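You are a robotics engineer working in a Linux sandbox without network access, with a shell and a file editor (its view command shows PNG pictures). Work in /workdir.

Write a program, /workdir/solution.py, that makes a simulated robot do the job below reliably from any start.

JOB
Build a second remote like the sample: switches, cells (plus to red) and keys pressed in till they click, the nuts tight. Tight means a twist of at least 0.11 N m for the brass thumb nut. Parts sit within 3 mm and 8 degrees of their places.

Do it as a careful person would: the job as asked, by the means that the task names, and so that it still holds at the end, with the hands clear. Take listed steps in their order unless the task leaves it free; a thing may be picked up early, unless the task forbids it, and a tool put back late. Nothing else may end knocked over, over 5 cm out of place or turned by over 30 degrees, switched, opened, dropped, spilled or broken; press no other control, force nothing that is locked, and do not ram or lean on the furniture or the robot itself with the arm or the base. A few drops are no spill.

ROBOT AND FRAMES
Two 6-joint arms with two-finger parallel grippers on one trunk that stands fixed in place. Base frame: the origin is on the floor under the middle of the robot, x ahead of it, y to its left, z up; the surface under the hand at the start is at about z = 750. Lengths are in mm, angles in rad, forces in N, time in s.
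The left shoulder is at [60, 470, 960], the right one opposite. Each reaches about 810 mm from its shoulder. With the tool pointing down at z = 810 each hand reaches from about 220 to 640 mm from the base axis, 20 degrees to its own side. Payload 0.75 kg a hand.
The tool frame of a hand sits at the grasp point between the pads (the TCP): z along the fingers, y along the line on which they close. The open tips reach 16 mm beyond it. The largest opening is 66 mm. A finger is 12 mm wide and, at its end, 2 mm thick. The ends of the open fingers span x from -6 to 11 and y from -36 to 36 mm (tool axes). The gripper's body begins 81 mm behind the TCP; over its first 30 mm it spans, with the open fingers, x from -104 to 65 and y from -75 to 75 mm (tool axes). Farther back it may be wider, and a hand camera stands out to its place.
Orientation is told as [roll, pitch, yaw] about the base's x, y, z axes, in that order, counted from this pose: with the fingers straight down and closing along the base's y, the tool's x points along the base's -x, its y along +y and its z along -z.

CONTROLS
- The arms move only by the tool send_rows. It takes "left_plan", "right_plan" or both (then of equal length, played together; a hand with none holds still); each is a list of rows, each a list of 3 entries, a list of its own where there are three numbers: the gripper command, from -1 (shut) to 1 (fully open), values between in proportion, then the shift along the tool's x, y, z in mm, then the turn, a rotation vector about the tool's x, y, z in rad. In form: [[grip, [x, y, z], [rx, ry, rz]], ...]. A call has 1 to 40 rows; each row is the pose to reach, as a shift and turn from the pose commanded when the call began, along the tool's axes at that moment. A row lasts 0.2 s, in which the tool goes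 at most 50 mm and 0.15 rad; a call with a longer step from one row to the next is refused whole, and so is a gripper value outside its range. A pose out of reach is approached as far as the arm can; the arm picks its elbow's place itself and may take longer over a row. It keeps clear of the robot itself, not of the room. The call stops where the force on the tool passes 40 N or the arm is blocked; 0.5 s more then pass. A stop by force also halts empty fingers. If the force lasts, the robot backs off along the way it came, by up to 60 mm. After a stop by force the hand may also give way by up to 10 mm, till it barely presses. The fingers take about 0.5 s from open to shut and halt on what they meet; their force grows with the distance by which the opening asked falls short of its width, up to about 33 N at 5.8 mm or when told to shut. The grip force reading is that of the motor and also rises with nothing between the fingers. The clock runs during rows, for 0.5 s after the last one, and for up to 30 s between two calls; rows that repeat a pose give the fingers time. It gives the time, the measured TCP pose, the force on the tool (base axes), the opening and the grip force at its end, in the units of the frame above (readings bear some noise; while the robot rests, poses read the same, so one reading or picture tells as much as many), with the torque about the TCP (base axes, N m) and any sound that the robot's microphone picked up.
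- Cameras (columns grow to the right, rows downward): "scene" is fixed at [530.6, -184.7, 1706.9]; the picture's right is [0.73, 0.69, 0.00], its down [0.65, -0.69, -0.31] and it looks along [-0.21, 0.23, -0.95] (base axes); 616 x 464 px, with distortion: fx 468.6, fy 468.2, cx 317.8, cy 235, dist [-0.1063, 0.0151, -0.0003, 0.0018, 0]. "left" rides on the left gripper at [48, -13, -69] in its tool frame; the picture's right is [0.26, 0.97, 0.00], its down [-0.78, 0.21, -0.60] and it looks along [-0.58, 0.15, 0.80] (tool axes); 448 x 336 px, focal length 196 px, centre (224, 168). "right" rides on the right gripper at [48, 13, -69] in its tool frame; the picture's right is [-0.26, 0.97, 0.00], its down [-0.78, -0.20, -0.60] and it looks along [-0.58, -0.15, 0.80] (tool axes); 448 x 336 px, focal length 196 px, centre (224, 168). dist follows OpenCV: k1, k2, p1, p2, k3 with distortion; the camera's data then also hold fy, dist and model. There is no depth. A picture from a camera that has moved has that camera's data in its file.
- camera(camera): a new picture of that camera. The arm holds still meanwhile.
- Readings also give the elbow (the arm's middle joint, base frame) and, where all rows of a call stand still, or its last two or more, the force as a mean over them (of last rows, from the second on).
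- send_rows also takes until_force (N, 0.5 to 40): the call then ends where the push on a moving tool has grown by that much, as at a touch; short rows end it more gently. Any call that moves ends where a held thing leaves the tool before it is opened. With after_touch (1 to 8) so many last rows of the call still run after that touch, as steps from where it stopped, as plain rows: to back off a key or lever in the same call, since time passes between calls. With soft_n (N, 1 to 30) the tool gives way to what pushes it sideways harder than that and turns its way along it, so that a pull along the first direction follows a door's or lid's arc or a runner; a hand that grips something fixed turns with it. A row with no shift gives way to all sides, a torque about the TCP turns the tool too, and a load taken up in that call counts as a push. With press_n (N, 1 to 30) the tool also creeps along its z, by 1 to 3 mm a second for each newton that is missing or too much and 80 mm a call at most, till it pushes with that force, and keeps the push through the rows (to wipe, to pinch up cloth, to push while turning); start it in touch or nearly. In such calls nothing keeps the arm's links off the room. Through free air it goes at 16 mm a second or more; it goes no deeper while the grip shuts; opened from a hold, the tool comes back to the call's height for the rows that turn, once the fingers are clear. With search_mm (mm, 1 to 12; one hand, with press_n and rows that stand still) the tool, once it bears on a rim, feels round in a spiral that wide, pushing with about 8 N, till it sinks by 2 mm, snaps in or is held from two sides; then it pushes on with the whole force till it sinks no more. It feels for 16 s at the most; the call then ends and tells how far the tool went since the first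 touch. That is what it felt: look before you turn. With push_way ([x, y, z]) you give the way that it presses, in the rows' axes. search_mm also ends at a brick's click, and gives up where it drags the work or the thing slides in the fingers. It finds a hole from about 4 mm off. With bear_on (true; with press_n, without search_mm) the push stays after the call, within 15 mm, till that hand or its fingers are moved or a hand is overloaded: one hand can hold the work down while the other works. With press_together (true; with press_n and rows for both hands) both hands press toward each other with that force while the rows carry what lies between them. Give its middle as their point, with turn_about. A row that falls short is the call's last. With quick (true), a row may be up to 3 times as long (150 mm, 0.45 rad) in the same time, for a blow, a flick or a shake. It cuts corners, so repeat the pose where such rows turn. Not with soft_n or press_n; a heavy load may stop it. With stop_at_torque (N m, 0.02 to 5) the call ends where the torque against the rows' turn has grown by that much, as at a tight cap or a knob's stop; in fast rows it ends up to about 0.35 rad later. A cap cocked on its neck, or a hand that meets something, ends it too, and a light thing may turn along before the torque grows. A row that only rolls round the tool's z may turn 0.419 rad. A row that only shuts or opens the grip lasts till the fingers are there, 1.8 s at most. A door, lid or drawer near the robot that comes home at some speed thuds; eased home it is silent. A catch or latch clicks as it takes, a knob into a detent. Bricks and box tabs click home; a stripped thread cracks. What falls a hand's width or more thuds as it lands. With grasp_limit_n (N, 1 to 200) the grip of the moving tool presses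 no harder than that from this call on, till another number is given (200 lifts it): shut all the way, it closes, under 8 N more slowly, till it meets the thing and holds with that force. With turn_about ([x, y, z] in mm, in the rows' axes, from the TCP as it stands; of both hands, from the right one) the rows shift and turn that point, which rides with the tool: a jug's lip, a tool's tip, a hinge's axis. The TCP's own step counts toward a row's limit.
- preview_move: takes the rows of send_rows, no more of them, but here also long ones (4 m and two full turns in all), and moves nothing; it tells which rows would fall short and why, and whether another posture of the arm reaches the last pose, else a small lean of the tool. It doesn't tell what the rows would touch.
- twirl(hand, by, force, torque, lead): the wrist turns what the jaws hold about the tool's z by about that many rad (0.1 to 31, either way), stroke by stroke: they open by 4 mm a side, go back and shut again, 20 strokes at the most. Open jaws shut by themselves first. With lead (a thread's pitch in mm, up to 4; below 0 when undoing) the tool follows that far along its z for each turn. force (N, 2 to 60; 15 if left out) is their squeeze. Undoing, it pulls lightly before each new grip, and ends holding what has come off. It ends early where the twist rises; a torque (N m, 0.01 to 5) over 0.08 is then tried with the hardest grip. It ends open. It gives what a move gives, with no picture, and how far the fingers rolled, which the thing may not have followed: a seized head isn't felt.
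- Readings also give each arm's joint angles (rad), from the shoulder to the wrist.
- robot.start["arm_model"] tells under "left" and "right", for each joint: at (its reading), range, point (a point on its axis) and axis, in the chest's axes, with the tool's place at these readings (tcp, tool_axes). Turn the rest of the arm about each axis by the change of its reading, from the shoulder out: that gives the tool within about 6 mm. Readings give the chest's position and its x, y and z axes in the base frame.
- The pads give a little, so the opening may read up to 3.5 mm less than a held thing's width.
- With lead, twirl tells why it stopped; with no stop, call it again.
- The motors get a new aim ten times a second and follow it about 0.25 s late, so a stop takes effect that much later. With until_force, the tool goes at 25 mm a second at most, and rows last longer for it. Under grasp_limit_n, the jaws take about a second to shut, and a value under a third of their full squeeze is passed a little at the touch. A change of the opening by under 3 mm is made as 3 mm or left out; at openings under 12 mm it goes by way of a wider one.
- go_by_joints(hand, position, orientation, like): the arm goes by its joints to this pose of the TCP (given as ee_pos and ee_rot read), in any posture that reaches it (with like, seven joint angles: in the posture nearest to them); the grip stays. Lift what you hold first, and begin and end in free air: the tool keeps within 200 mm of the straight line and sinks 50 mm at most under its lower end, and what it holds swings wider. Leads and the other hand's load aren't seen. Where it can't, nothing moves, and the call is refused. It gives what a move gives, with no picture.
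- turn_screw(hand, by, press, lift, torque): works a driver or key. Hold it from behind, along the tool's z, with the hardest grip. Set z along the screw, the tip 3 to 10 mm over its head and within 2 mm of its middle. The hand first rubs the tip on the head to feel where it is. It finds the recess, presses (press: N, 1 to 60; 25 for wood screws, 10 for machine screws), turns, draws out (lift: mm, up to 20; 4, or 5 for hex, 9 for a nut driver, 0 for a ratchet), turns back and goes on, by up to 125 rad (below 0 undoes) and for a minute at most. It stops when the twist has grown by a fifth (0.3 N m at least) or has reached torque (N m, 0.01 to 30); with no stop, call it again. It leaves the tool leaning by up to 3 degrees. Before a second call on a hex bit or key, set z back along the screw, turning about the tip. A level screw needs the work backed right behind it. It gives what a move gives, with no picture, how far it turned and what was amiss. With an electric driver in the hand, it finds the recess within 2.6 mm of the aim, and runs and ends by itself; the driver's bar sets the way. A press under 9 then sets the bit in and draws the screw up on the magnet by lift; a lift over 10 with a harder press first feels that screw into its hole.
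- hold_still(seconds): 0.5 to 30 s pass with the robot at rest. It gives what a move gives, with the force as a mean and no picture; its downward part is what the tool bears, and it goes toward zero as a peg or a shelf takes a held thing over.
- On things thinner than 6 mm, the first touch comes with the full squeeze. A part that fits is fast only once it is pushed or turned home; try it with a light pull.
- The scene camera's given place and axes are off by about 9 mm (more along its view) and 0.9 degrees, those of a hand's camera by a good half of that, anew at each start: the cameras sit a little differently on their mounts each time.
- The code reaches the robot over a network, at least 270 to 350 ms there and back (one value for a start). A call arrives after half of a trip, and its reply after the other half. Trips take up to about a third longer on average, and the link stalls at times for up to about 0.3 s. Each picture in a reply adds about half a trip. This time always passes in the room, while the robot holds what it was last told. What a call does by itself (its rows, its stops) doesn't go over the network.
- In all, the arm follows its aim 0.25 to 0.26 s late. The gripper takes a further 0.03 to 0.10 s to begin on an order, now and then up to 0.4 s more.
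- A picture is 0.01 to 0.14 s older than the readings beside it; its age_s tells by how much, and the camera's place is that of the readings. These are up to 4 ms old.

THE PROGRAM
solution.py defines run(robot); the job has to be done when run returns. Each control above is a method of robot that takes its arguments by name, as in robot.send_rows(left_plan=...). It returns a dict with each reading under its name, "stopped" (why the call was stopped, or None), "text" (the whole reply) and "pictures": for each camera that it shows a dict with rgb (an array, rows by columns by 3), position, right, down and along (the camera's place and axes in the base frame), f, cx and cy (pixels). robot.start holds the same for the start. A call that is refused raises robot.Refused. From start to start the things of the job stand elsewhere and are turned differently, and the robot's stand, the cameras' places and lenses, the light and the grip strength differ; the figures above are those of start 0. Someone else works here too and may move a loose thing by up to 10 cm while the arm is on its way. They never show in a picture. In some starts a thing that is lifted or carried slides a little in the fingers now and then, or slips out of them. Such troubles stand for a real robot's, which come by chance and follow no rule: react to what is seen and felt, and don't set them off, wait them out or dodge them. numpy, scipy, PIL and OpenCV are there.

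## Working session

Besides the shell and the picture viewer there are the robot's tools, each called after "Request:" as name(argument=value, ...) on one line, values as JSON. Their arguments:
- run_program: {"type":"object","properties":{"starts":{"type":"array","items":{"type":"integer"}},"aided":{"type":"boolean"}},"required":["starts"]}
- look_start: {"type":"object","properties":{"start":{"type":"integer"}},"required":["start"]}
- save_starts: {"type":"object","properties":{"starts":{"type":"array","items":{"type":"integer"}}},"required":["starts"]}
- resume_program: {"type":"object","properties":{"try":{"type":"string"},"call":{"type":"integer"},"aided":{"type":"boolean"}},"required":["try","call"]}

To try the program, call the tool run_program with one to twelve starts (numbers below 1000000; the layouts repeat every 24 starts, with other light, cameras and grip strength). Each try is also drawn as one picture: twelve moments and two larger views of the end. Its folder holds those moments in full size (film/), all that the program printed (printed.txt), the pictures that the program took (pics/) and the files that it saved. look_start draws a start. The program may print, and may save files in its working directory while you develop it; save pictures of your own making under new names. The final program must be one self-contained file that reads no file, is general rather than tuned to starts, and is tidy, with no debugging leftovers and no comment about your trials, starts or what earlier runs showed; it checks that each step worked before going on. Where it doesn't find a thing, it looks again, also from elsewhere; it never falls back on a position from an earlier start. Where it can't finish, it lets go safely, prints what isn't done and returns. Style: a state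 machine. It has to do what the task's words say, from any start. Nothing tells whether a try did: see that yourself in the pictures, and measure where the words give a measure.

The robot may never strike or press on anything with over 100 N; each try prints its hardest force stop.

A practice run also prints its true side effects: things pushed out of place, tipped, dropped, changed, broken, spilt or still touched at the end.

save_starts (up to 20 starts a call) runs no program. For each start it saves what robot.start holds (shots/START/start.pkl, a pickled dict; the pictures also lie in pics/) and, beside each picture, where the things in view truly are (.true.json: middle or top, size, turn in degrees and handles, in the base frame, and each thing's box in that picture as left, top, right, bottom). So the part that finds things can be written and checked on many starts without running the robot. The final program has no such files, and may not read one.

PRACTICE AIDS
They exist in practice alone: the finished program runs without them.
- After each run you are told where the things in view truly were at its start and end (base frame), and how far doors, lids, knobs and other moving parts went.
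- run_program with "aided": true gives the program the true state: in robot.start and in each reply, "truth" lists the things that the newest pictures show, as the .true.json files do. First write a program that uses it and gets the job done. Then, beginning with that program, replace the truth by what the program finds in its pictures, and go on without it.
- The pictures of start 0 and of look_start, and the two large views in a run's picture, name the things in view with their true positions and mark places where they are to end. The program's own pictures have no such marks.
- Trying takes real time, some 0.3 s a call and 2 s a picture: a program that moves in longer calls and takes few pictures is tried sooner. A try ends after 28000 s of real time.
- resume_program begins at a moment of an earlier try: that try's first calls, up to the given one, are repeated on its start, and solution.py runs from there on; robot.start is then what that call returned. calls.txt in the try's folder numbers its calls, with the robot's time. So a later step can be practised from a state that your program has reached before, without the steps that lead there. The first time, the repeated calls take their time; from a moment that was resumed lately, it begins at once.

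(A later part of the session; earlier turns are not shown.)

```bash
cd /workdir && cat src/70_plan.py src/60_hand.py
```

```text
# ---------------------------------------------------------------------------- planning grips

class Grips:
    """The ways to hold a shape: tool poses in its frame, in families that go round a closing axis.

    Each way is (closing axis, width, middle of the faces, their half sizes, cost), and each depth is
    (how far the tips go beyond that middle, as a share of the half size, cost). The likes are the
    turns that leave the shape looking the same.
    """
    ANGLES = np.arange(72) * np.pi / 36

    def __init__(self, axis, order, ways, depths=((.2, 0.), (-.15, .15), (-.45, .6)), play=9.):
        self.play = play                        # how much wider than the part the fingers open, given room
        self.likes = frame(axes=spin(np.outer(np.arange(order) * 2 * np.pi / order, axis)))
        tools, widths, costs = [], [], []
        for (closing, width, middle, half, cost), (depth, extra) in itertools.product(ways, depths):
            first = np.roll(np.abs(closing), 1)
            along = np.outer(np.cos(self.ANGLES), first) + np.outer(np.sin(self.ANGLES), np.cross(closing, first))
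            axes = np.stack([np.cross(closing, along), np.tile(closing, (72, 1)), along], -1)
            tips = middle + depth * along / np.abs(along / half).max(1, keepdims=True)
            tools.append(frame(tips - axes @ TIP, axes))
            widths += [width] * 72
            costs += [cost + extra] * 72
        self.tools, self.widths, self.costs = np.concatenate(tools), np.array(widths, float), np.array(costs)

    def rate(self, hands, relief, poses, play, margin, lean_cost):
        """For each hand, pose and grip: its cost, and the like in which it is cheapest."""
        turned = poses[:, None] @ self.likes
        down = -turned[:, :, 2, :3] @ self.tools[:, :3, 2].T
        level = np.abs(turned[:, :, 2, :3] @ self.tools[:, :3, 1].T)
        pose, like, grip = np.nonzero((down > .62) & (level < .75))
        costs = np.full((len(hands),) + down.shape, np.inf, np.float32)
        for first in range(0, len(pose), 4000):
            index = pose[first:first + 4000], like[first:first + 4000], grip[first:first + 4000]
            tools = turned[index[:2]] @ self.tools[index[2]]
            room = relief.room(tools, np.minimum(self.widths[index[2]] + play, WIDEST), margin)
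            cost = np.where(room > 0, lean_cost * (1 - down[index]) + level[index], np.inf)
            for number, hand in enumerate(hands):
                costs[(number,) + index] = cost + hand.strain(tools)
        return costs.min(2), costs.argmin(2)


GRIPS = {
    SWITCH: Grips(Z, 2, [(Y, 10, (0, 0, 0), (14, 5, 8), 0.), (X, 28, (0, 0, 0), (14, 5, 8), .25)]
                  + [(side * Z, 16, (9.5, 0, 0), (3, 5, 8), 2.5) for side in (-1, 1)]),
    KEY: Grips(Z, 2, [(Y, 16, (0, 0, 1), (25, 8, 4.5), 0.), (X, 50, (0, 0, 2.5), (25, 8, 6), .25)]
               + [(side * Z, 15, (0, 0, -1.2), (5, 5, 8), 1.5) for side in (-1, 1)]),
    NUT: Grips(Z, 24, [(Y, 19.5, (0, 0, 2.5), (6, 10, 4.5), 0.)]
               + [(side * Z, 14, (0, 0, 0), (5, 5, 7), 2.5) for side in (-1, 1)]),
    CELL: Grips(X, 12, [(Y, 14, (0, 0, 0), (6, 7, 7), 0.)], ((.4, 0.), (.25, .3)), 5.),
    PLATE: Grips(Z, 1, [(side * Y, 56, (x, 0, -1.5), (6, 28, 5), abs(x) / 70)
                        for side in (-1, 1) for x in (-75, -52, -16, 0, 16, 52, 75)], ((.2, 0.), (-.3, .3))),
}
POST_GRIPS = Grips(Z, 24, [(Y, 12, (0, 0, 0), (6, 6, 4), 0.)])
TIGHT_PLAY = 4.5
STEEPEST_FIT = .89                              # the cosine of the tool's greatest lean at a seat


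def rest_poses(shape, relief):
    """Poses at free spots of the board in which a part may be put down, to be taken anew."""
    spots = box(np.arange(-80, 81, 10), np.arange(-390, 391, 10), [0])
    offsets, radius = (box([0], (-64, -22, 22, 64), [0]), 32) if shape is PLATE else ([0 * X], int(shape.radius))
    free = [(relief.gaps(spots[:, None] + offsets, radius + margin) > -.5).all(1) for margin in (6, 14, 24)]
    liking = np.where(free[0], np.sum(free, 0) - np.abs(spots[:, :2]) @ [.002, .001], 0)
    chosen = []
    while liking.max() > 0 and len(chosen) < 12:
        chosen.append(spots[liking.argmax()])
        liking[np.linalg.norm(spots - chosen[-1], axis=1) < 55] = 0
    turns = spin(np.arange(16)[:, None] * np.pi / 8 * Z)
    axes = {NUT: turns[:1], PLATE: turns[4:5], CELL: turns}.get(shape, turns[:8])
    if shape in (SWITCH, KEY, NUT):
        axes = np.concatenate([axes, turns @ shape.rests[1]])
    return dropped(shape, frame(np.reshape(chosen, (-1, 1, 3)), axes).reshape(-1, 4, 4))


class Plan:
    """The next move of a part: which hand takes it how, and in which pose it lets go of it.

    The seat is the number of the seat that this move reaches, or None if the part is put down on the way.
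    """

    def __init__(self, hand, grip, width, play, goal, seat):
        self.hand, self.grip, self.width, self.play = hand, grip, width, play
        self.goal, self.seat = goal, seat


def plan_move(shape, pose, seats, hands, relief):
    """The first move of the cheapest way to bring a part to one of the seats, or None if there is no way."""
    grips = GRIPS[shape]
    wide, wide_like = grips.rate(hands, relief, pose[None], grips.play, 2, 2.)
    tight, tight_like = grips.rate(hands, relief, pose[None], TIGHT_PLAY, 1, 2.)
    taking = np.minimum(wide, tight + .8)[:, 0] + grips.costs
    fitting, seat_like = grips.rate(hands, relief, seats, TIGHT_PLAY, 0, 12.)
    fitting[..., np.abs(grips.tools[:, 2, 2]) < STEEPEST_FIT] = np.inf
    onward = seating = fitting.min(1)
    if (taking + seating).min() > 1.6 and len(rests := rest_poses(shape, relief)):
        resting, rest_like = grips.rate(hands, relief, rests, grips.play, 3, 2.)
        families = resting.reshape(len(hands), len(rests), -1, 72)
        drops = np.arange(-4, 5) if shape in (SWITCH, KEY, NUT) else np.zeros(1, int)
        putting = np.array([np.roll(families, -drop, -1).reshape(resting.shape) + .04 * drop ** 2 for drop in drops])
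        for _ in range(3):
            worth = (resting + grips.costs + onward[:, None]).min((0, 2))
            staging = putting.min(0) + worth[:, None] + 1.2
            onward = np.minimum(seating, staging.min(1))
    total = taking + onward
    if not np.isfinite(total.min()):
        return None
    hand, grip = np.unravel_index(total.argmin(), total.shape)
    is_wide = wide[hand, 0, grip] <= tight[hand, 0, grip] + .8
    held = grips.likes[(wide_like if is_wide else tight_like)[hand, 0, grip]] @ grips.tools[grip]
    seat = fitting[hand, :, grip].argmin() if onward[hand, grip] == seating[hand, grip] else None
    if seat is not None:
        goal = seats[seat] @ grips.likes[seat_like[hand, seat, grip]] @ grips.tools[grip] @ inverse(held)
    else:
        rest = staging[hand, :, grip].argmin()
        near = grip - grip % 72 + (grip + drops[putting[:, hand, rest, grip].argmin()]) % 72
        tool = rests[rest] @ grips.likes[rest_like[hand, rest, near]] @ grips.tools[near]
        goal = dropped(shape, tool @ inverse(held))
    return Plan(hands[hand], held, grips.widths[grip], grips.play if is_wide else TIGHT_PLAY, goal, seat)


def plan_rest(shape, held, hand, opening, relief):
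    """The pose in which to put down a part that lies like this in the hand, or None if there is no room."""
    poses = (rest_poses(shape, relief)[:, None] @ GRIPS[shape].likes).reshape(-1, 4, 4)
    tools = poses @ inverse(held)
    poses, tools = poses[tools[:, 2, 2] < -.6], tools[tools[:, 2, 2] < -.6]
    cost = (hand.strain(tools) + 2 * tools[:, 2, 2] + .3 * np.minimum(hand.effort(tools), 9)
            + np.maximum(-relief.room(tools, opening, 3), 0))
    return poses[cost.argmin()] if np.isfinite(cost.min(initial=np.inf)) else None


def plan_drag(grips, handles, case, goal, hands, relief):
    """How to draw the case to a goal by one of its handles: the hand, its pose on the case and the grip's width."""
    costs, likes = grips.rate(hands, relief, case @ handles, grips.play, 1, 6.)
    held = handles[:, None] @ grips.likes[likes] @ grips.tools
    costs = costs + grips.costs + [hand.strain(goal @ tools) for hand, tools in zip(hands, held)]
    if not np.isfinite(costs.min()):
        raise Setback("no hand can draw the case along")
    hand, handle, grip = np.unravel_index(costs.argmin(), costs.shape)
    return hands[hand], held[hand, handle, grip], grips.widths[grip]


def squeezed(found, planned):
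    """How a part lies in the fingers once they have shut: centred on them and square to them."""
    held = frame(found[:3, 3], spin(spin_of(found[:3, :3] @ planned[:3, :3].T)[1] * Y) @ planned[:3, :3])
    held[1, 3] = planned[1, 3]
    return held


def nearest_like(shape, pose):
    likes = GRIPS[shape].likes
    return likes[(likes[:, :3, :3] * pose[:3, :3]).sum((1, 2)).argmax()]


# ---------------------------------------------------------------------------- room to move

HAND_BODY = np.vstack([box(np.linspace(-104, 65, 9), np.linspace(-75, 75, 8), [-81]),
                       box((36, 60), (-20, 0, 20), [-62]), box((-25, 0, 28), (-55, -30, 30, 55), [-48])])
FINGER_POINTS = np.array([(-1.2 - .35 * back + share * (12 + .53 * back),
                           side * (.1 * back + outer * (2.2 + .31 * back)), 16 - back)
                          for side in (-1, 1) for back in (0, 4, 9, 15, 22, 30, 40, 52)
                          for share in (0, .33, .67, 1) for outer in (0, 1)])
FINGER_SPREAD = np.repeat([-Y / 2, Y / 2], len(FINGER_POINTS) // 2, 0)
CLUTTER = 35.                                   # the height allowed for whatever lies well off the board
# The robot keeps these balls of the hand (middle, radius) off its stand and off the arm's foot.
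HAND_BALLS = np.array([(-99, 0, -114, 41), (2, 41, -84, 55), (2, -41, -84, 55), (64, 0, -79, 24), (2, 36, -44, 51),
                       (2, -36, -44, 51), (2, 36, 2, 33), (2, -36, 2, 33), (0, 0, -165, 60)], float)
STAND_EDGE, STAND_TOP, FOOT_RADIUS = 166., 830., 84.


class Relief:
    """The height of the table and of all that stands on it, in cells of 1 mm."""
    CORNER = np.array([-330, -640])

    def __init__(self, pieces, clearings=()):
        x, y = np.ogrid[self.CORNER[0]:-self.CORNER[0], self.CORNER[1]:-self.CORNER[1]]
        cluttered = np.uint8((x > BOARD[0] + 55) | (np.abs(y) > BOARD[1] + 55) & (x > -BOARD[0] - 55))
        for place in clearings:
            cv2.circle(cluttered, np.int32(place[:2] - self.CORNER)[::-1], 55, 0, -1)
        self.height = np.where(cluttered, np.float32(CLUTTER), np.float32(TABLE))
        self.height[(np.abs(x) < BOARD[0] - 1) & (np.abs(y) < BOARD[1] - 1)] = 0
        for corners in sorted(pieces, key=lambda corners: corners[:, 2].max()):
            hull = cv2.convexHull(np.int32(8 * (corners[:, :2] - self.CORNER))[:, ::-1].copy())
            cv2.fillConvexPoly(self.height, hull, float(corners[:, 2].max()), shift=3)
        self.widened = {}

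    def under(self, points):
        return points[..., 2] - self.gaps(points, 0)

    def gaps(self, points, margin):
        """How high the points are over everything within a margin of them."""
        if margin not in self.widened:
            disc = cv2.getStructuringElement(cv2.MORPH_ELLIPSE, (2 * margin + 1, 2 * margin + 1))
            self.widened[margin] = cv2.dilate(self.height, disc)
        cells = np.clip(np.rint(points[..., :2]).astype(int) - self.CORNER, 0, -2 * self.CORNER - 1)
        return points[..., 2] - self.widened[margin][cells[..., 0], cells[..., 1]]

    def room(self, tools, opening, margin=1):
        """By how much the hand could sink from these poses before it is too near to something."""
        fingers = FINGER_POINTS + np.multiply.outer(opening, FINGER_SPREAD)
        return np.minimum(self.gaps(carry(tools, fingers), margin).min(-1) - 1,
                          self.gaps(carry(tools, HAND_BODY), 11 + margin).min(-1) - 7)


# ---------------------------------------------------------------------------- a hand with its camera

def tool_axes(yaw, lean):
    """Pointing down, with the camera's side raised by the lean and the whole turned by the yaw."""
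    return spin(np.multiply.outer(yaw, Z)) @ spin(np.multiply.outer(lean, Y)) @ POINT_DOWN


class Hand(Arm):
    """An arm that knows from its camera's pictures where it is on the board."""
    LEVEL_VIEW = .64                            # the lean at which the camera looks straight down
    PARKED = np.array([0, -.1, 1.55, 0, 1.7, 0])

    def leeway(self, tools):
        """How much nearer the hand may come to the robot's stand and to its own arm's foot."""
        x, y, z = np.moveaxis(carry(self.calibration.board @ tools, HAND_BALLS[:, :3]), -1, 0)
        stand = np.hypot(np.maximum(x - STAND_EDGE, 0), np.maximum(z - STAND_TOP, 0))
        foot = np.hypot(x - shoulder(self.side)[0], y - shoulder(self.side)[1]) - FOOT_RADIUS
        return (np.minimum(stand, foot) - HAND_BALLS[:, 3]).min(-1)

    def strain(self, tools):
        """A cost for coming near the joints' limits or the robot; infinite if out of reach."""
        joints = self.calibration.rough_joints(tools)
        spares = np.minimum(joints - JOINT_LOW, JOINT_HIGH - joints)
        spare = np.minimum(spares.min(-1), self.leeway(tools) / 60)
        stretched = np.maximum(1.5 - 15 * np.minimum(spares[..., 1], spares[..., 2] / 1.5), 0)
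        return np.where(spare > 0, np.maximum(.8 - 4 * spare, 0) + stretched + .02 * np.abs(joints[..., 5]), np.inf)

    def reaches(self, tools):
        return np.isfinite(self.strain(tools))

    def upright(self, place, roll):
        """The tool pose that points straight down at a place, with the wrist at this angle."""
        joints = self.calibration.joints(frame(place, tool_axes(-.8 * self.side, 0)))
        return self.calibration.tool(np.r_[joints[:5], self.side * roll])

    def stretch(self, places):
        """How far these places are from the shoulder."""
        return np.linalg.norm(places - carry(inverse(self.calibration.board), [shoulder(self.side)])[0], axis=-1)

    def elbow_bend(self, places):
        """The elbow's angle with the tool pointing straight down at these places."""
        return self.calibration.rough_joints(frame(places, POINT_DOWN))[..., 2] + self.calibration.state[6]

    def travel(self, goal, relief, grip=None, headroom=18.):
        """Goes to a pose by turning the joints evenly, rising over what is in the way."""
        start = self.tool
        tools = np.array([self.calibration.tool(joints)
                          for joints in np.linspace(self.joints, self.calibration.joints(goal), 40)])
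        room = relief.room(tools, max(self.grip, grip or 0), 10)
        if len(self.load):
            room = np.minimum(room, relief.gaps(carry(tools, self.load), 10).min(-1))
        level = (tools[:, 2, 3] + headroom - room)[room < headroom].max(initial=-np.inf)
        tools[:, 2, 3] = np.maximum(tools[:, 2, 3], level)
        tools[1:-1, :3, 3] += np.outer(np.maximum(10 - self.leeway(tools[1:-1]), 0), [1.3, 0, .7])
        steps = np.array([step_between(*pair) for pair in zip(tools, tools[1:])])
        progress = np.cumsum(np.maximum(np.linalg.norm(steps[:, :3], axis=1) / 40,
                                        np.linalg.norm(steps[:, 3:], axis=1) / .12))
        path = [self.calibration.joints(tool) for tool in tools[1:][np.diff(np.ceil(progress), append=1e9) > 0]]
        if level > start[2, 3] + 2:
            rise = self.line(start, tools[0], 25)
            path = rise + rise[-1:] + path
        if level > goal[2, 3] + 2:
            path += path[-1:] + self.line(tools[-1], goal, 20)
        self.follow(path, grip)

    def snap(self):
        reply = self.robot.camera(camera=self.name)
        self.heard += str(reply.get("heard", ""))
        return reply["pictures"][self.name], self.joints, self.grip if not len(self.load) else self.opening

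    def blinkered(self, picture, pose, opening):
        """A view in which what the fingers hide is marked."""
        view = View(picture, self.mount)
        for piece, side in itertools.product(FINGER, (-1, 1)):
            view.cover(on_finger(piece, side, opening))
        view.pose = pose
        return view

    def place(self, shot, case=None):
        """Turns a picture into a view with a true pose, and learns from it about the arm and the case."""
        picture, joints, opening = shot
        tool, doubt = self.calibration.expect(joints)
        view = self.blinkered(picture, tool @ self.mount, opening)
        free = view.free.copy()
        if len(self.load):
            view.cover(carry(tool, self.load), 6)
        balance(view)
        fit = place_camera(view, self.mount, tool, doubt, case)
        if case and case.lies_under(tool[:3, 3], 5):
            pushed = place_camera(view, self.mount, tool, doubt, case, 7.)
            denied = label_share([view], level_stepped(case.pose, pushed[0][6:]), 200) < .25
            fit = pushed if pushed[2][1] > 1.4 * fit[2][1] + 15 and not denied else fit
        step, covariance, (view.board_marks, view.case_marks) = fit
        view.pose = stepped(tool, step[:6]) @ self.mount
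        if case and label_share([view], level_stepped(case.pose, step[6:]), 200) < .25:
            case.lost = True
            return self.place(shot)
        if view.board_marks + view.case_marks >= 40:
            self.calibration.learn(step[:6], covariance[:6, :6])
        if view.case_marks >= 25:
            case.pose, case.doubt = level_stepped(case.pose, step[6:]), covariance[6:, 6:]
            case.unsettle(.6)
        view.pose, view.free = self.calibration.tool(joints) @ self.mount, free
        balance(view)
        return view

    def look(self, case=None):
        return self.place(self.snap(), case)

    def camera_at(self, places, axes):
        """The tool poses that put the camera at these places."""
        return frame(places - axes @ self.mount[:3, 3], axes)

    def effort(self, tools):
        """A measure of how far the joints have to turn to these poses; infinite if out of reach."""
        turns = np.abs(self.calibration.rough_joints(tools) - self.joints) * [2, 2, 2, 1, 1, .6]
        return np.where(self.reaches(tools), turns.max(-1), np.inf)

    def sees(self, tools, points):
        """For each tool pose, which of the points the camera shows clear of the open fingers."""
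        view = self.blinkered(self.robot.start["pictures"][self.name], np.eye(4), WIDEST)
        view.free = cv2.erode(view.free, np.ones((25, 25)), borderValue=0)
        return view.shows(view.project(carry(inverse(tools @ self.mount), points)))

    def vantage(self, place, relief, taken=(), distance=125., axis=np.zeros(3)):
        """A pose that shows a place from near by, from another side than the views taken and along an axis."""
        axes = tool_axes(*box(np.arange(-3, 3.1, .25), (-.75, -.5, -.25, 0, .25), [0]).T[:2])
        ways = axes @ self.mount[:3, :3] @ unit(np.array([0, -.42, 1]))
        tools = self.camera_at(place - distance * ways, axes)
        tools = shifted(tools, np.maximum(12 - relief.room(tools, WIDEST, 10), 0)[:, None] * -ways / -ways[:, 2:])
        apart = [np.linalg.norm(ways - unit(place - view.position), axis=1) for view in taken]
        cost = (.4 * self.effort(tools) - 3 * np.min([np.full(len(ways), .7)] + apart, 0)
                + np.linalg.norm((tools @ self.mount)[:, :3, 3] - place, axis=1) / 50
                + 4 * np.maximum(ways[:, 2] + .75, 0) - 5 * np.minimum(np.abs(ways @ axis), .7))
        if not np.isfinite(cost.min()):
            raise Setback(f"the {self.name} hand cannot get a view of the place")
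        return tools[cost.argmin()]

    def calibrate(self, board, relief):
        """Finds the camera's place on the hand and the hand's place over its own end of the board."""
        self.calibration, shots = Calibration(self.side, board), []
        for along, opening in ((345, 66), (290, 50), (220, 36), (160, 66), (110, 24)):
            leans = np.tile(self.LEVEL_VIEW - np.arange(4) * .1, 2)
            yaws = np.repeat([0, np.pi], 4) - .21 * self.side
            tools = self.camera_at(np.c_[-50 * np.cos(yaws), np.full(8, along * self.side), np.full(8, 205)],
                                   tool_axes(yaws, leans))
            effort = self.effort(tools) - 20 * leans
            if np.isfinite(effort.min()):
                self.travel(tools[effort.argmin()], relief, opening, 40)
                shots.append(self.snap())
        self.mount = fit_mount(self.mount, [(View(picture, self.mount), opening) for picture, _, opening in shots])
        self.lock_on(board, shots)

    def lock_on(self, board, shots):
        """Fits the shots to the board from many first guesses, since one line of its grid looks like the next."""
        trials = []
        for shift in sorted(box(np.arange(-60, 61, 20), np.arange(-40, 41, 20), [0]), key=np.linalg.norm):
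            self.calibration = Calibration(self.side, board + np.r_[shift, 0])
            first = self.place(shots[0])
            if all(np.linalg.norm(first.position - position) > 5 for _, position, _ in trials):
                marks = [first.board_marks] + [self.place(shot).board_marks for shot in shots[1:]]
                trials.append((marks, first.position, self.calibration))
        marks, _, self.calibration = max(trials, key=lambda trial: sum(trial[0]))
        if np.median(marks) < 80:
            raise Setback(f"the {self.name} camera does not show the board's grid")

    def park(self, relief):
        """Draws back to its own side, out of the other arm's way."""
        self.travel(self.calibration.tool(self.PARKED), relief, headroom=40)


def survey_plan(hands, spots, wanted, height, chance):
    """For each hand, tool poses from which every spot is seen that many times."""
    low, high = spots.min(0) - 20, spots.max(0) + 20
    places = np.c_[chance.uniform(low[:2], high[:2], (2500, 2)), np.full(2500, height)]
    axes = tool_axes(chance.uniform(-np.pi, np.pi, 2500), chance.uniform(-.1, .6, 2500))
    options = [(hand, tools[hand.reaches(tools)]) for hand in hands for tools in [hand.camera_at(places, axes)]]
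    owners = np.concatenate([[hand.name] * len(tools) for hand, tools in options])
    tools = np.concatenate([tools for _, tools in options])
    cameras = np.concatenate([(tools @ hand.mount)[:, :3, 3] for hand, tools in options])
    seen = np.concatenate([hand.sees(tools, spots) for hand, tools in options])
    seen &= np.linalg.norm(cameras[:, None] - spots, axis=-1) < 1.28 * height
    need, chosen = np.full(len(spots), float(wanted)), []
    while (gain := seen @ np.maximum(need, 0) ** 2).max() > .012 * len(spots):
        chosen.append(gain.argmax())
        need -= seen[chosen[-1]]
        seen[np.linalg.norm(cameras - cameras[chosen[-1]], axis=1) < 30] = False
    return {hand: tools[chosen][owners[chosen] == hand.name] for hand in hands}
```

```bash
cd /workdir && cat src/50_parts.py; cat tmp/ed.py; cat build.py
```

```text
# ---------------------------------------------------------------------------- the parts' shapes

SIGHTS = unit(box(*[np.arange(-7, 8)] * 3) + 1e-6)


class Shape:
    """A part made of prisms, in its own frame: x runs along it and z is up once it is fitted.

    It keeps points on its edges, each with the edge's direction and the normals of the two faces
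    that meet there. Windows are prisms cut out of the first one, marks are (place, normal, layer)
    and rests are the axes that may point up.
    """

    def __init__(self, name, prisms, rests, windows=(), marks=(), spacing=4.):
        self.name, self.marks = name, marks
        self.pieces, edges = [], []
        for index, (profile, axis, low, high) in enumerate([*prisms, *windows]):
            normal, sides = np.eye(3)[axis], np.delete(np.eye(3), axis, 0)
            ring, solid = np.array(profile, float) @ sides, index < len(prisms)
            runs = np.roll(ring, -1, 0) - ring
            faces = unit(np.cross(runs, np.cross(*sides))) * (1 if solid else -1)
            self.pieces += [np.vstack([ring + low * normal, ring + high * normal])] * solid
            for corner, run, face, last_face in zip(ring, runs, faces, np.roll(faces, 1, 0)):
                lines = [(low, run, -normal), (high, run, normal)] + [(low, (high - low) * normal, last_face)] * solid
                for level, span, other in lines:
                    count = max(1, round(np.linalg.norm(span) / spacing))
                    edges += [np.r_[corner + level * normal + span * (k + .5) / count, unit(np.cross(face, other)),
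                                    face, other, index * solid] for k in range(count)]
        edges = np.array(edges, np.float32)
        self.points, self.tangents, self.front, self.back = np.split(edges[:, :12], 4, 1)
        self.sharp = (self.front * self.back).sum(1) < .5
        self.ends = np.float32(np.outer(self.points[:, 0] * (np.abs(self.tangents[:, 0]) < .7), [-1, 1]) > 0)
        self.corners = np.vstack(self.pieces)
        self.core = box(np.linspace(-.8, .8, 6), (-.5, .5), (-.3, .2)) * self.corners.max(0)
        self.radius = np.linalg.norm(self.corners, axis=1).max()
        self.girth = 4 * self.radius / spacing  # about how many points lie on the outline
        self.rests = np.array([Rotation.align_vectors([Z], [up])[0].as_matrix() for up in rests])
        # For each line of sight and edge point: no other piece lies before it (clear), nor behind it (bare).
        self.clear, self.bare = np.ones((2, len(SIGHTS), len(edges)), bool)
        for index, corners in enumerate(self.pieces if len(prisms) > 1 else []):
            planes = np.unique(ConvexHull(corners).equations.round(6), axis=0)
            heights = self.points @ planes[:, :3].T + planes[:, 3] - .2
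            slants = (SIGHTS @ planes[:, :3].T)[:, None] + 1e-9
            enter = np.where(slants < 0, -heights / slants, -np.inf).max(-1)
            leave = np.where(slants > 0, -heights / slants, np.inf).min(-1)
            missed = (enter > leave) | (edges[:, 12] == index)
            self.bare &= missed
            self.clear &= missed | (leave < 1.5)


def oblong(x, y):
    return [(-x, -y), (x, -y), (x, y), (-x, y)]


def circle(radius):
    return drum(radius, 0, 0, 16)[:16, :2]


SWITCH = Shape("switch", [(oblong(14, 5), 2, -8, 8)], [Z, Y, X, -Z],
               marks=[(np.array([x, 5. * side, 5]), side * Y, "rivet") for x in (-10.5, 10.5) for side in (-1, 1)]
               + [(np.array([0, 0, 9.2]), Z, "button")])
KEY = Shape("key", [([(-25, -3.5), (25, -3.5), (25, 8.4), (21, 8.5), (0, 5), (-21, 8.5), (-25, 8.4)], 1, -8, 8),
                    (oblong(21.3, 5.3), 2, -8.5, -3.5)], [Z, Y, -Z], spacing=5.)
NUT = Shape("nut", [(circle(9.6), 2, -2.3, 7), (circle(6), 2, -7, -2.3)], [Z, Y, -Z, unit(np.array([0, 4.7, 3.8]))],
            marks=[(7 * up, up, "bore") for up in (Z, -Z)], spacing=5.)
CELL = Shape("cell", [(circle(7), 0, -23.8, 23.8)], [Z], spacing=8.)
PLATE = Shape("plate", [(oblong(86, 28), 2, -2.5, 2.5)], [Z], spacing=8.,
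              windows=[(np.add(oblong(6, 22), [x, 0]), 2, -2.5, 2.5) for x in SOCKET_Y])
MARK_SLANTS = {"rivet": .15, "button": -.25, "bore": .4}     # the cosine of the widest angle at which they show
STICK_TOP = 8.5                                 # the plate lies on two sticks
KEY_COLOURS = ("blue", "red", "green", "black")
LAYERS = {"blue": "blue", "red": "red", "green": "green", "black": "dark", "orange": "orange", "brass": "yellow",
          "pale green": "pale green"}          # in which layer a thing of each colour stands out


def terrain(points):
    """The height of the board or the table under these points."""
    return np.where((np.abs(points[..., :2]) < BOARD - 1).all(-1), 0., TABLE)


def dropped(shape, poses, ground=terrain):
    """The poses, lowered or raised till the shape touches the ground."""
    points = carry(poses, np.vstack([shape.corners, shape.points]))
    return shifted(poses, (ground(points) - points[..., 2]).max(-1)[..., None] * Z)


# ---------------------------------------------------------------------------- matching shapes to pictures

def facing(shape, layer, view, poses):
    """Which edge points are on an outline (+-1, by the face in view), and how clearly on a crease.

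    A coloured part is known by its outer outline alone, a black one by all its edges.
    """
    eye = ((view.position - poses[:, :3, 3])[:, None] @ poses[:, :3, :3])[:, 0].astype(np.float32)
    front = eye @ shape.front.T - (shape.points * shape.front).sum(1)
    back = eye @ shape.back.T - (shape.points * shape.back).sum(1)
    crease = np.clip(4 * np.minimum(front, back) / np.linalg.norm(eye, axis=1, keepdims=True) - .5, 0, 1)
    sights = np.rint(7 * eye / np.abs(eye).max(1, keepdims=True) + 7).astype(int) @ [225, 15, 1]
    counts = (shape.clear if layer == "dark" else shape.bare)[sights]
    return ((front > 0).astype(np.float32) - (back > 0)) * counts, crease * counts * (shape.sharp & (layer == "dark"))


def marks_seen(shape, view, poses):
    """For each mark: its places at these poses, whether the camera can see it there, its layer."""
    for place, normal, layer in shape.marks:
        points = carry(poses, [place])[:, 0]
        towards = (unit(view.position - points) * (poses[:, :3, :3] @ normal)).sum(1)
        yield points, towards > MARK_SLANTS[layer], layer


def marks_likeness(shape, view, poses):
    """What the marks add to the likeness of each pose, or take from it."""
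    score = np.zeros(len(poses))
    for points, seen, mark in marks_seen(shape, view, poses):
        pixels = view.project(points)
        strength = np.clip(view.sample(view.layer(mark), pixels), 0, 1) * view.shows(pixels)
        score += seen * (strength - .15) * (.2 if mark == "rivet" else .3)
    return score


def edge_steps(shape, layer, view, poses, blur):
    """For each pose and edge point: the layer's step across and along the edge, and how far that is in full view."""
    local = (inverse(view.pose) @ poses).astype(np.float32)
    x, y, depth = np.moveaxis(local[:, :3, :3] @ shape.points.T + local[:, :3, 3:], 1, 0)
    run_x, run_y, run_depth = np.moveaxis(local[:, :3, :3] @ shape.tangents.T, 1, 0)
    x, y = x / np.maximum(depth, 1), y / np.maximum(depth, 1)
    run_x, run_y = run_x - x * run_depth, run_y - y * run_depth
    length = np.hypot(run_x, run_y) + 1e-6
    pixels = np.stack([x, y], -1) * np.float32(view.focal) + np.float32(view.centre)
    right, down = np.moveaxis(view.sample(view.gradient(layer, blur), pixels, cv2.BORDER_CONSTANT), -1, 0)
    return (right * run_y - down * run_x) / length, np.abs(right * run_x + down * run_y) / length, np.minimum(length, 1)


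def likeness(shape, layer, view, poses, blur=.8):
    """How well a picture shows the shape at each pose: about 0 for not at all, about 1 for well."""
    across, along, length = edge_steps(shape, layer, view, poses, blur)
    outline, crease = facing(shape, layer, view, poses)
    step = across * outline
    if layer == "dark":
        step = np.maximum(step, np.abs(across) * np.where(outline == 0, 1, .3))
    step = np.maximum(step - .7 * along, 0)
    shown = (length * (np.abs(outline) + .6 * crease) * step / (step + .2)).sum(1)
    wanted = .7 * (length * np.abs(outline)).sum(1) + .3 * shape.girth
    return 1.3 * shown / wanted + marks_likeness(shape, view, poses)


def black_likeness(shape, views, poses, blur):
    """The same for a black part, which may lie on the black table: faint edges count, but both ends have to show."""
    shown, wanted, strangeness = 0, 1e-3, []
    for view in views:
        across, along, length = edge_steps(shape, "shade", view, poses, blur)
        outline, crease = facing(shape, "dark", view, poses)
        step = np.maximum(np.abs(across) * np.where(across * outline > 0, .8, 1) - along, 0)
        weights = length * (np.abs(outline) + crease)
        shown, wanted = shown + weights * step / (step + .12), wanted + weights
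        strangeness.append(view.sample(view.layer("not black"), view.project(carry(poses, shape.core))).mean(1))
    whole, ends = shown.sum(1) / wanted.sum(1), (shown @ shape.ends / (wanted @ shape.ends + .3)).min(1)
    strange = (np.sum(strangeness, 0) - np.max(strangeness, 0)) / max(len(views) - 1, 1)    # one view may show a glare
    return .72 * whole + .56 * ends - 1.2 * strange + np.mean([marks_likeness(shape, view, poses) for view in views], 0)


def edge_marks(shape, layer, view, pose, reach):
    """Rows of slopes, offset and weight for what a picture shows of the shape near a pose."""
    outline, crease = (flags[0] for flags in facing(shape, layer, view, pose[None]))
    points, tangents = carry(pose, shape.points), shape.tangents @ pose[:3, :3].T
    pixels = view.project(points)
    runs = view.project(points + tangents) - pixels
    crease = crease > .5
    use = ((outline != 0) | crease) & view.shows(pixels)
    if layer == "dark":
        use &= view.sample(view.rim(5), pixels) == 0
    normals = (unit(runs)[:, ::-1] * [-1, 1] * np.where(outline == 0, 1, outline)[:, None])[use]
    points, pixels, crease = points[use], pixels[use], crease[use, None]
    at = view.profiles(layer, pixels, normals, reach)
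    step = at(-2) - at(2)
    if layer == "dark":
        step = np.maximum(step * ~crease, np.abs(step) * np.where(crease, .7, .3))
    offsets, heights = view.peaks(step, pixels, normals, reach)
    rows = [np.c_[view.slopes(points, normals, pose[:3, 3]), offsets, heights / (heights + .3)][heights > .04]]
    for point, seen, mark in marks_seen(shape, view, pose[None]):
        if seen[0]:
            points, normals = np.repeat(point, 2, 0), np.eye(2)
            pixels = view.project(points)
            offsets, heights = view.peaks(view.profiles(mark, pixels, normals, reach)(0), pixels, normals, reach)
            weights = np.minimum(heights, 1) * (4 if mark == "rivet" else 1)
            rows.append(np.c_[view.slopes(points, normals, pose[:3, 3]), offsets, weights][heights > .15])
    return np.vstack(rows)


def polish(shape, layer, views, pose, doubt, reaches=(3, 2, 2)):
    """Fits a pose to the edges in the pictures, within its doubt."""
    first = pose
    for reach in reaches:
        rows = np.vstack([edge_marks(shape, layer, view, pose, reach) for view in views])
        step, _ = robust_solve(rows[:, :6], rows[:, 6], .5 * rows[:, 7], doubt, step_between(pose, first),
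                               np.geomspace(reach, max(.6, reach / 4), 4))
        pose = stepped(pose, step)
    return pose


def level_doubt(shift, turn):
    return spread([shift, shift, .1], [.002, .002, turn])


def laid_flat(shape, pose):
    """The nearest pose in which the shape lies flat on the board, the table or the plate's sticks."""
    up = pose[2, :3]
    if shape in (NUT, CELL):
        axis, cosines = (Z, shape.rests[:, 2, 2]) if shape is NUT else (X, np.array([-1, 0, 1]))
        sines, aside = np.sqrt(np.abs(1 - cosines ** 2)), unit(up - (up @ axis) * axis)
        rest = max(np.outer(cosines, axis) + np.outer(sines, aside), key=lambda rest: rest @ up)
    else:
        rest = np.round(up / np.abs(up).max() * .5001)
    for _ in range(3):
        pose = frame(pose[:3, 3], spin(np.cross(pose[:3, :3] @ rest, Z)) @ pose[:3, :3])
    foot = carry(pose, shape.corners)[:, 2].min()
    level = STICK_TOP if shape is PLATE and foot > STICK_TOP / 2 else terrain(pose[:3, 3])
    return shifted(pose, (level - foot) * Z)


def at_rim(shape, place, margin):
    """Whether the shape could lean on the board's rim from near this place."""
    return abs((np.abs(place[:2]) - BOARD).max()) < shape.radius + margin and shape is not PLATE


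def settle_pose(shape, layer, views, pose, anywhere=False):
    """Polishes a pose as lying flat and, where it could lean, freely. Gives the better one and its likeness."""
    fits = []
    if anywhere or at_rim(shape, pose[:3, 3], 0):
        pose = polish(shape, layer, views, pose, spread(2, .12))
        sunk = abs(dropped(shape, pose)[2, 3] - pose[2, 3]) > 2.5 and not anywhere
        fits.append((pose, mean_likeness(shape, layer, views, pose[None])[0] - .06 - .1 * sunk))
    pose = polish(shape, layer, views, laid_flat(shape, pose), level_doubt(2, .1))
    return max(fits + [(pose, mean_likeness(shape, layer, views, pose[None])[0])], key=lambda fit: fit[1])


def mean_likeness(shape, layer, views, poses, blur=.8):
    if layer == "dark":
        return black_likeness(shape, views, poses, blur)
    return np.mean([likeness(shape, layer, view, poses, blur) for view in views], 0)


def match(shape, layer, views, place, span=9., ground=terrain):
    """The best pose of a shape that lies within a span of a place, and its likeness."""
    chance, anywhere = np.random.default_rng(0), ground is not terrain
    turns = spin(np.arange(0, 2 * np.pi, min(.3, 5 / shape.radius))[:, None] * Z)
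    spots = np.r_[place[:2], 0] + box(*[np.arange(-span, span + 1, max(3, span / 4))] * 2, [0])
    groups = [dropped(shape, frame(spots[:, None], turns @ rest).reshape(-1, 4, 4), ground) for rest in shape.rests]
    if shape is PLATE:
        groups.append(shifted(groups[0], STICK_TOP * Z))
    if anywhere or at_rim(shape, place, span):
        count = 4000
        spots = np.r_[place[:2], 0] + chance.uniform(-span, span, (count, 3))
        groups.append(dropped(shape, frame(spots, Rotation.random(count, chance).as_matrix()), ground))
    seeds = []
    for poses in groups:
        scores = mean_likeness(shape, layer, views[:4], poses, 1.6)
        for _ in range(3 if poses is not groups[-1] else 12):
            seeds.append(poses[np.argmax(scores)])
            alike = (poses[:, :3, :3] * seeds[-1][:3, :3]).sum((1, 2)) > 2.6
            scores[alike & (np.linalg.norm(poses[:, :3, 3] - seeds[-1][:3, 3], axis=1) < 5)] = -1
    poses = np.array(seeds)
    for size, blur in ((1.6, 1.6), (1.1, 1.6), (.8, .8), (.5, .8)):
        steps = chance.normal(0, size, (len(poses), 50, 6)) * (np.arange(50) > 0)[:, None]
        tries = frame(poses[:, None, :3, 3] + steps[..., :3],
                      spin(steps[..., 3:] * 1.4 / shape.radius) @ poses[:, None, :3, :3])
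        scores = mean_likeness(shape, layer, views, tries.reshape(-1, 4, 4), blur).reshape(len(poses), -1)
        poses = tries[np.arange(len(poses)), scores.argmax(1)]
    poses = [*poses[np.argsort(-scores.max(1))[:4]], *seeds[:3 * len(shape.rests):3]]
    fits = [settle_pose(shape, layer, views, pose, anywhere) for pose in poses]
    best = max(fits, key=lambda fit: fit[1])[0]
    rolls = [best @ frame(axes=spin(X * np.pi / 2 * k)) for k in (1, 2, 3)] if shape in (SWITCH, KEY, NUT) else []
    fits += [settle_pose(shape, layer, views, pose, anywhere) for pose in rolls]
    return max(fits, key=lambda fit: fit[1])


def views_of(views, place, radius, most=6):
    """The nearest pictures that show all round a place, from spots that differ."""
    ring = place + drum(radius, 0, 0, 8)[:8]
    chosen = []
    for view in sorted(views, key=lambda view: np.linalg.norm(view.position - place)):
        way = view.position - place
        if (np.linalg.norm(way) < 330 and way[2] > .5 * np.linalg.norm(way) and len(chosen) < most
                and view.shows(view.project(ring)).mean() > .7
                and all(np.linalg.norm(view.position - other.position) > 15 for other in chosen)):
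            chosen.append(view)
    return chosen


def fit_held(shape, layer, view, tool, held, doubt):
    """How a part lies in the fingers, given to about doubt mm, allowing for its having slid between them."""
    to_board = np.kron(np.eye(2), tool[:3, :3])
    kept = polish(shape, layer, [view], tool @ held,
                  doubt ** 2 * to_board @ spread([1, .45, .7], [.014, .017, .017]) @ to_board.T)
    steps = np.insert(box(np.arange(-9, 9.1, 1.5), np.arange(-4, 8.1, 2), np.arange(-.45, .46, .09)), [1, 2, 3], 0, 1)
    poses = tool @ frame(held[:3, 3] + steps[:, :3], spin(steps[:, 3:]) @ held[:3, :3])
    scores = likeness(shape, layer, view, poses, 1.6) - np.abs(steps) @ [.01, 0, .015, 0, .2, 0]
    slid = polish(shape, layer, [view], poses[scores.argmax()],
                  to_board @ spread([1.5, .3, 1.5], [.01, .06, .02]) @ to_board.T, (4, 3, 2))
    gain = np.diff(likeness(shape, layer, view, np.array([kept, slid])))[0]
    return inverse(tool) @ (slid if gain > .15 else kept)


def plus_evidence(views, pose):
    """How clearly a cell's plus end lies toward its +x: the grey nub there is smaller than the minus end's disc."""
    evidence = 0.
    for view, end in itertools.product(views, (1, -1)):
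        stub, face, around = (np.float32(view.project(carry(pose, drum(radius, low * end, high * end)[:, ::-1])))
                              for radius, low, high in ((9, 10, 28), (7, 24, 24), (7.5, 21.5, 25)))
        if end * unit(view.position - carry(pose, [24 * end * X])[0]) @ pose[:3, 0] > .35 and view.shows(face).all():
            orange = view.layer("orange") > .45
            rows, columns = np.nonzero(orange & hull_mask(stub, orange.shape))
            if len(rows) > 50:
                grey = hull_mask(np.c_[columns, rows] + .5, orange.shape) & hull_mask(around, orange.shape) & ~orange
                share = grey.sum() / cv2.contourArea(cv2.convexHull(face))
                evidence += end * np.clip((.31 - share) / .1, -1, 1)
    return evidence


def levelled(pose, along):
    """A cell's pose with its x axis toward this way and its y axis level."""
    along = pose[:3, 0] * np.sign(pose[:3, 0] @ along)
    across = unit(np.cross(Z, along))
    return frame(pose[:3, 3], np.c_[along, across, np.cross(along, across)])
def sub(f,*pairs):
    f='/workdir/src/'+f;s=open(f).read()
    for a,b in pairs:
        assert s.count(a)==1,(f,a,s.count(a));s=s.replace(a,b)
    open(f,'w').write(s)
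def between(f,a,b,new):
    f='/workdir/src/'+f;s=open(f).read();assert s.count(a)==1,(a,s.count(a));i=s.index(a);j=s.index(b,i) if b else len(s)
    open(f,'w').write(s[:i]+new+s[j:])
import glob,sys
parts=sorted(glob.glob('/workdir/src/[0-9]*.py'))
extra=[a for a in sys.argv[1:] if a.endswith('.py')]
src=''.join(open(p).read() for p in parts)
open('/workdir/core.py','w').write(src)
if extra or 'final' in sys.argv:
    open('/workdir/solution.py','w').write(src+''.join('\n\n'+open(e).read() for e in extra))
```

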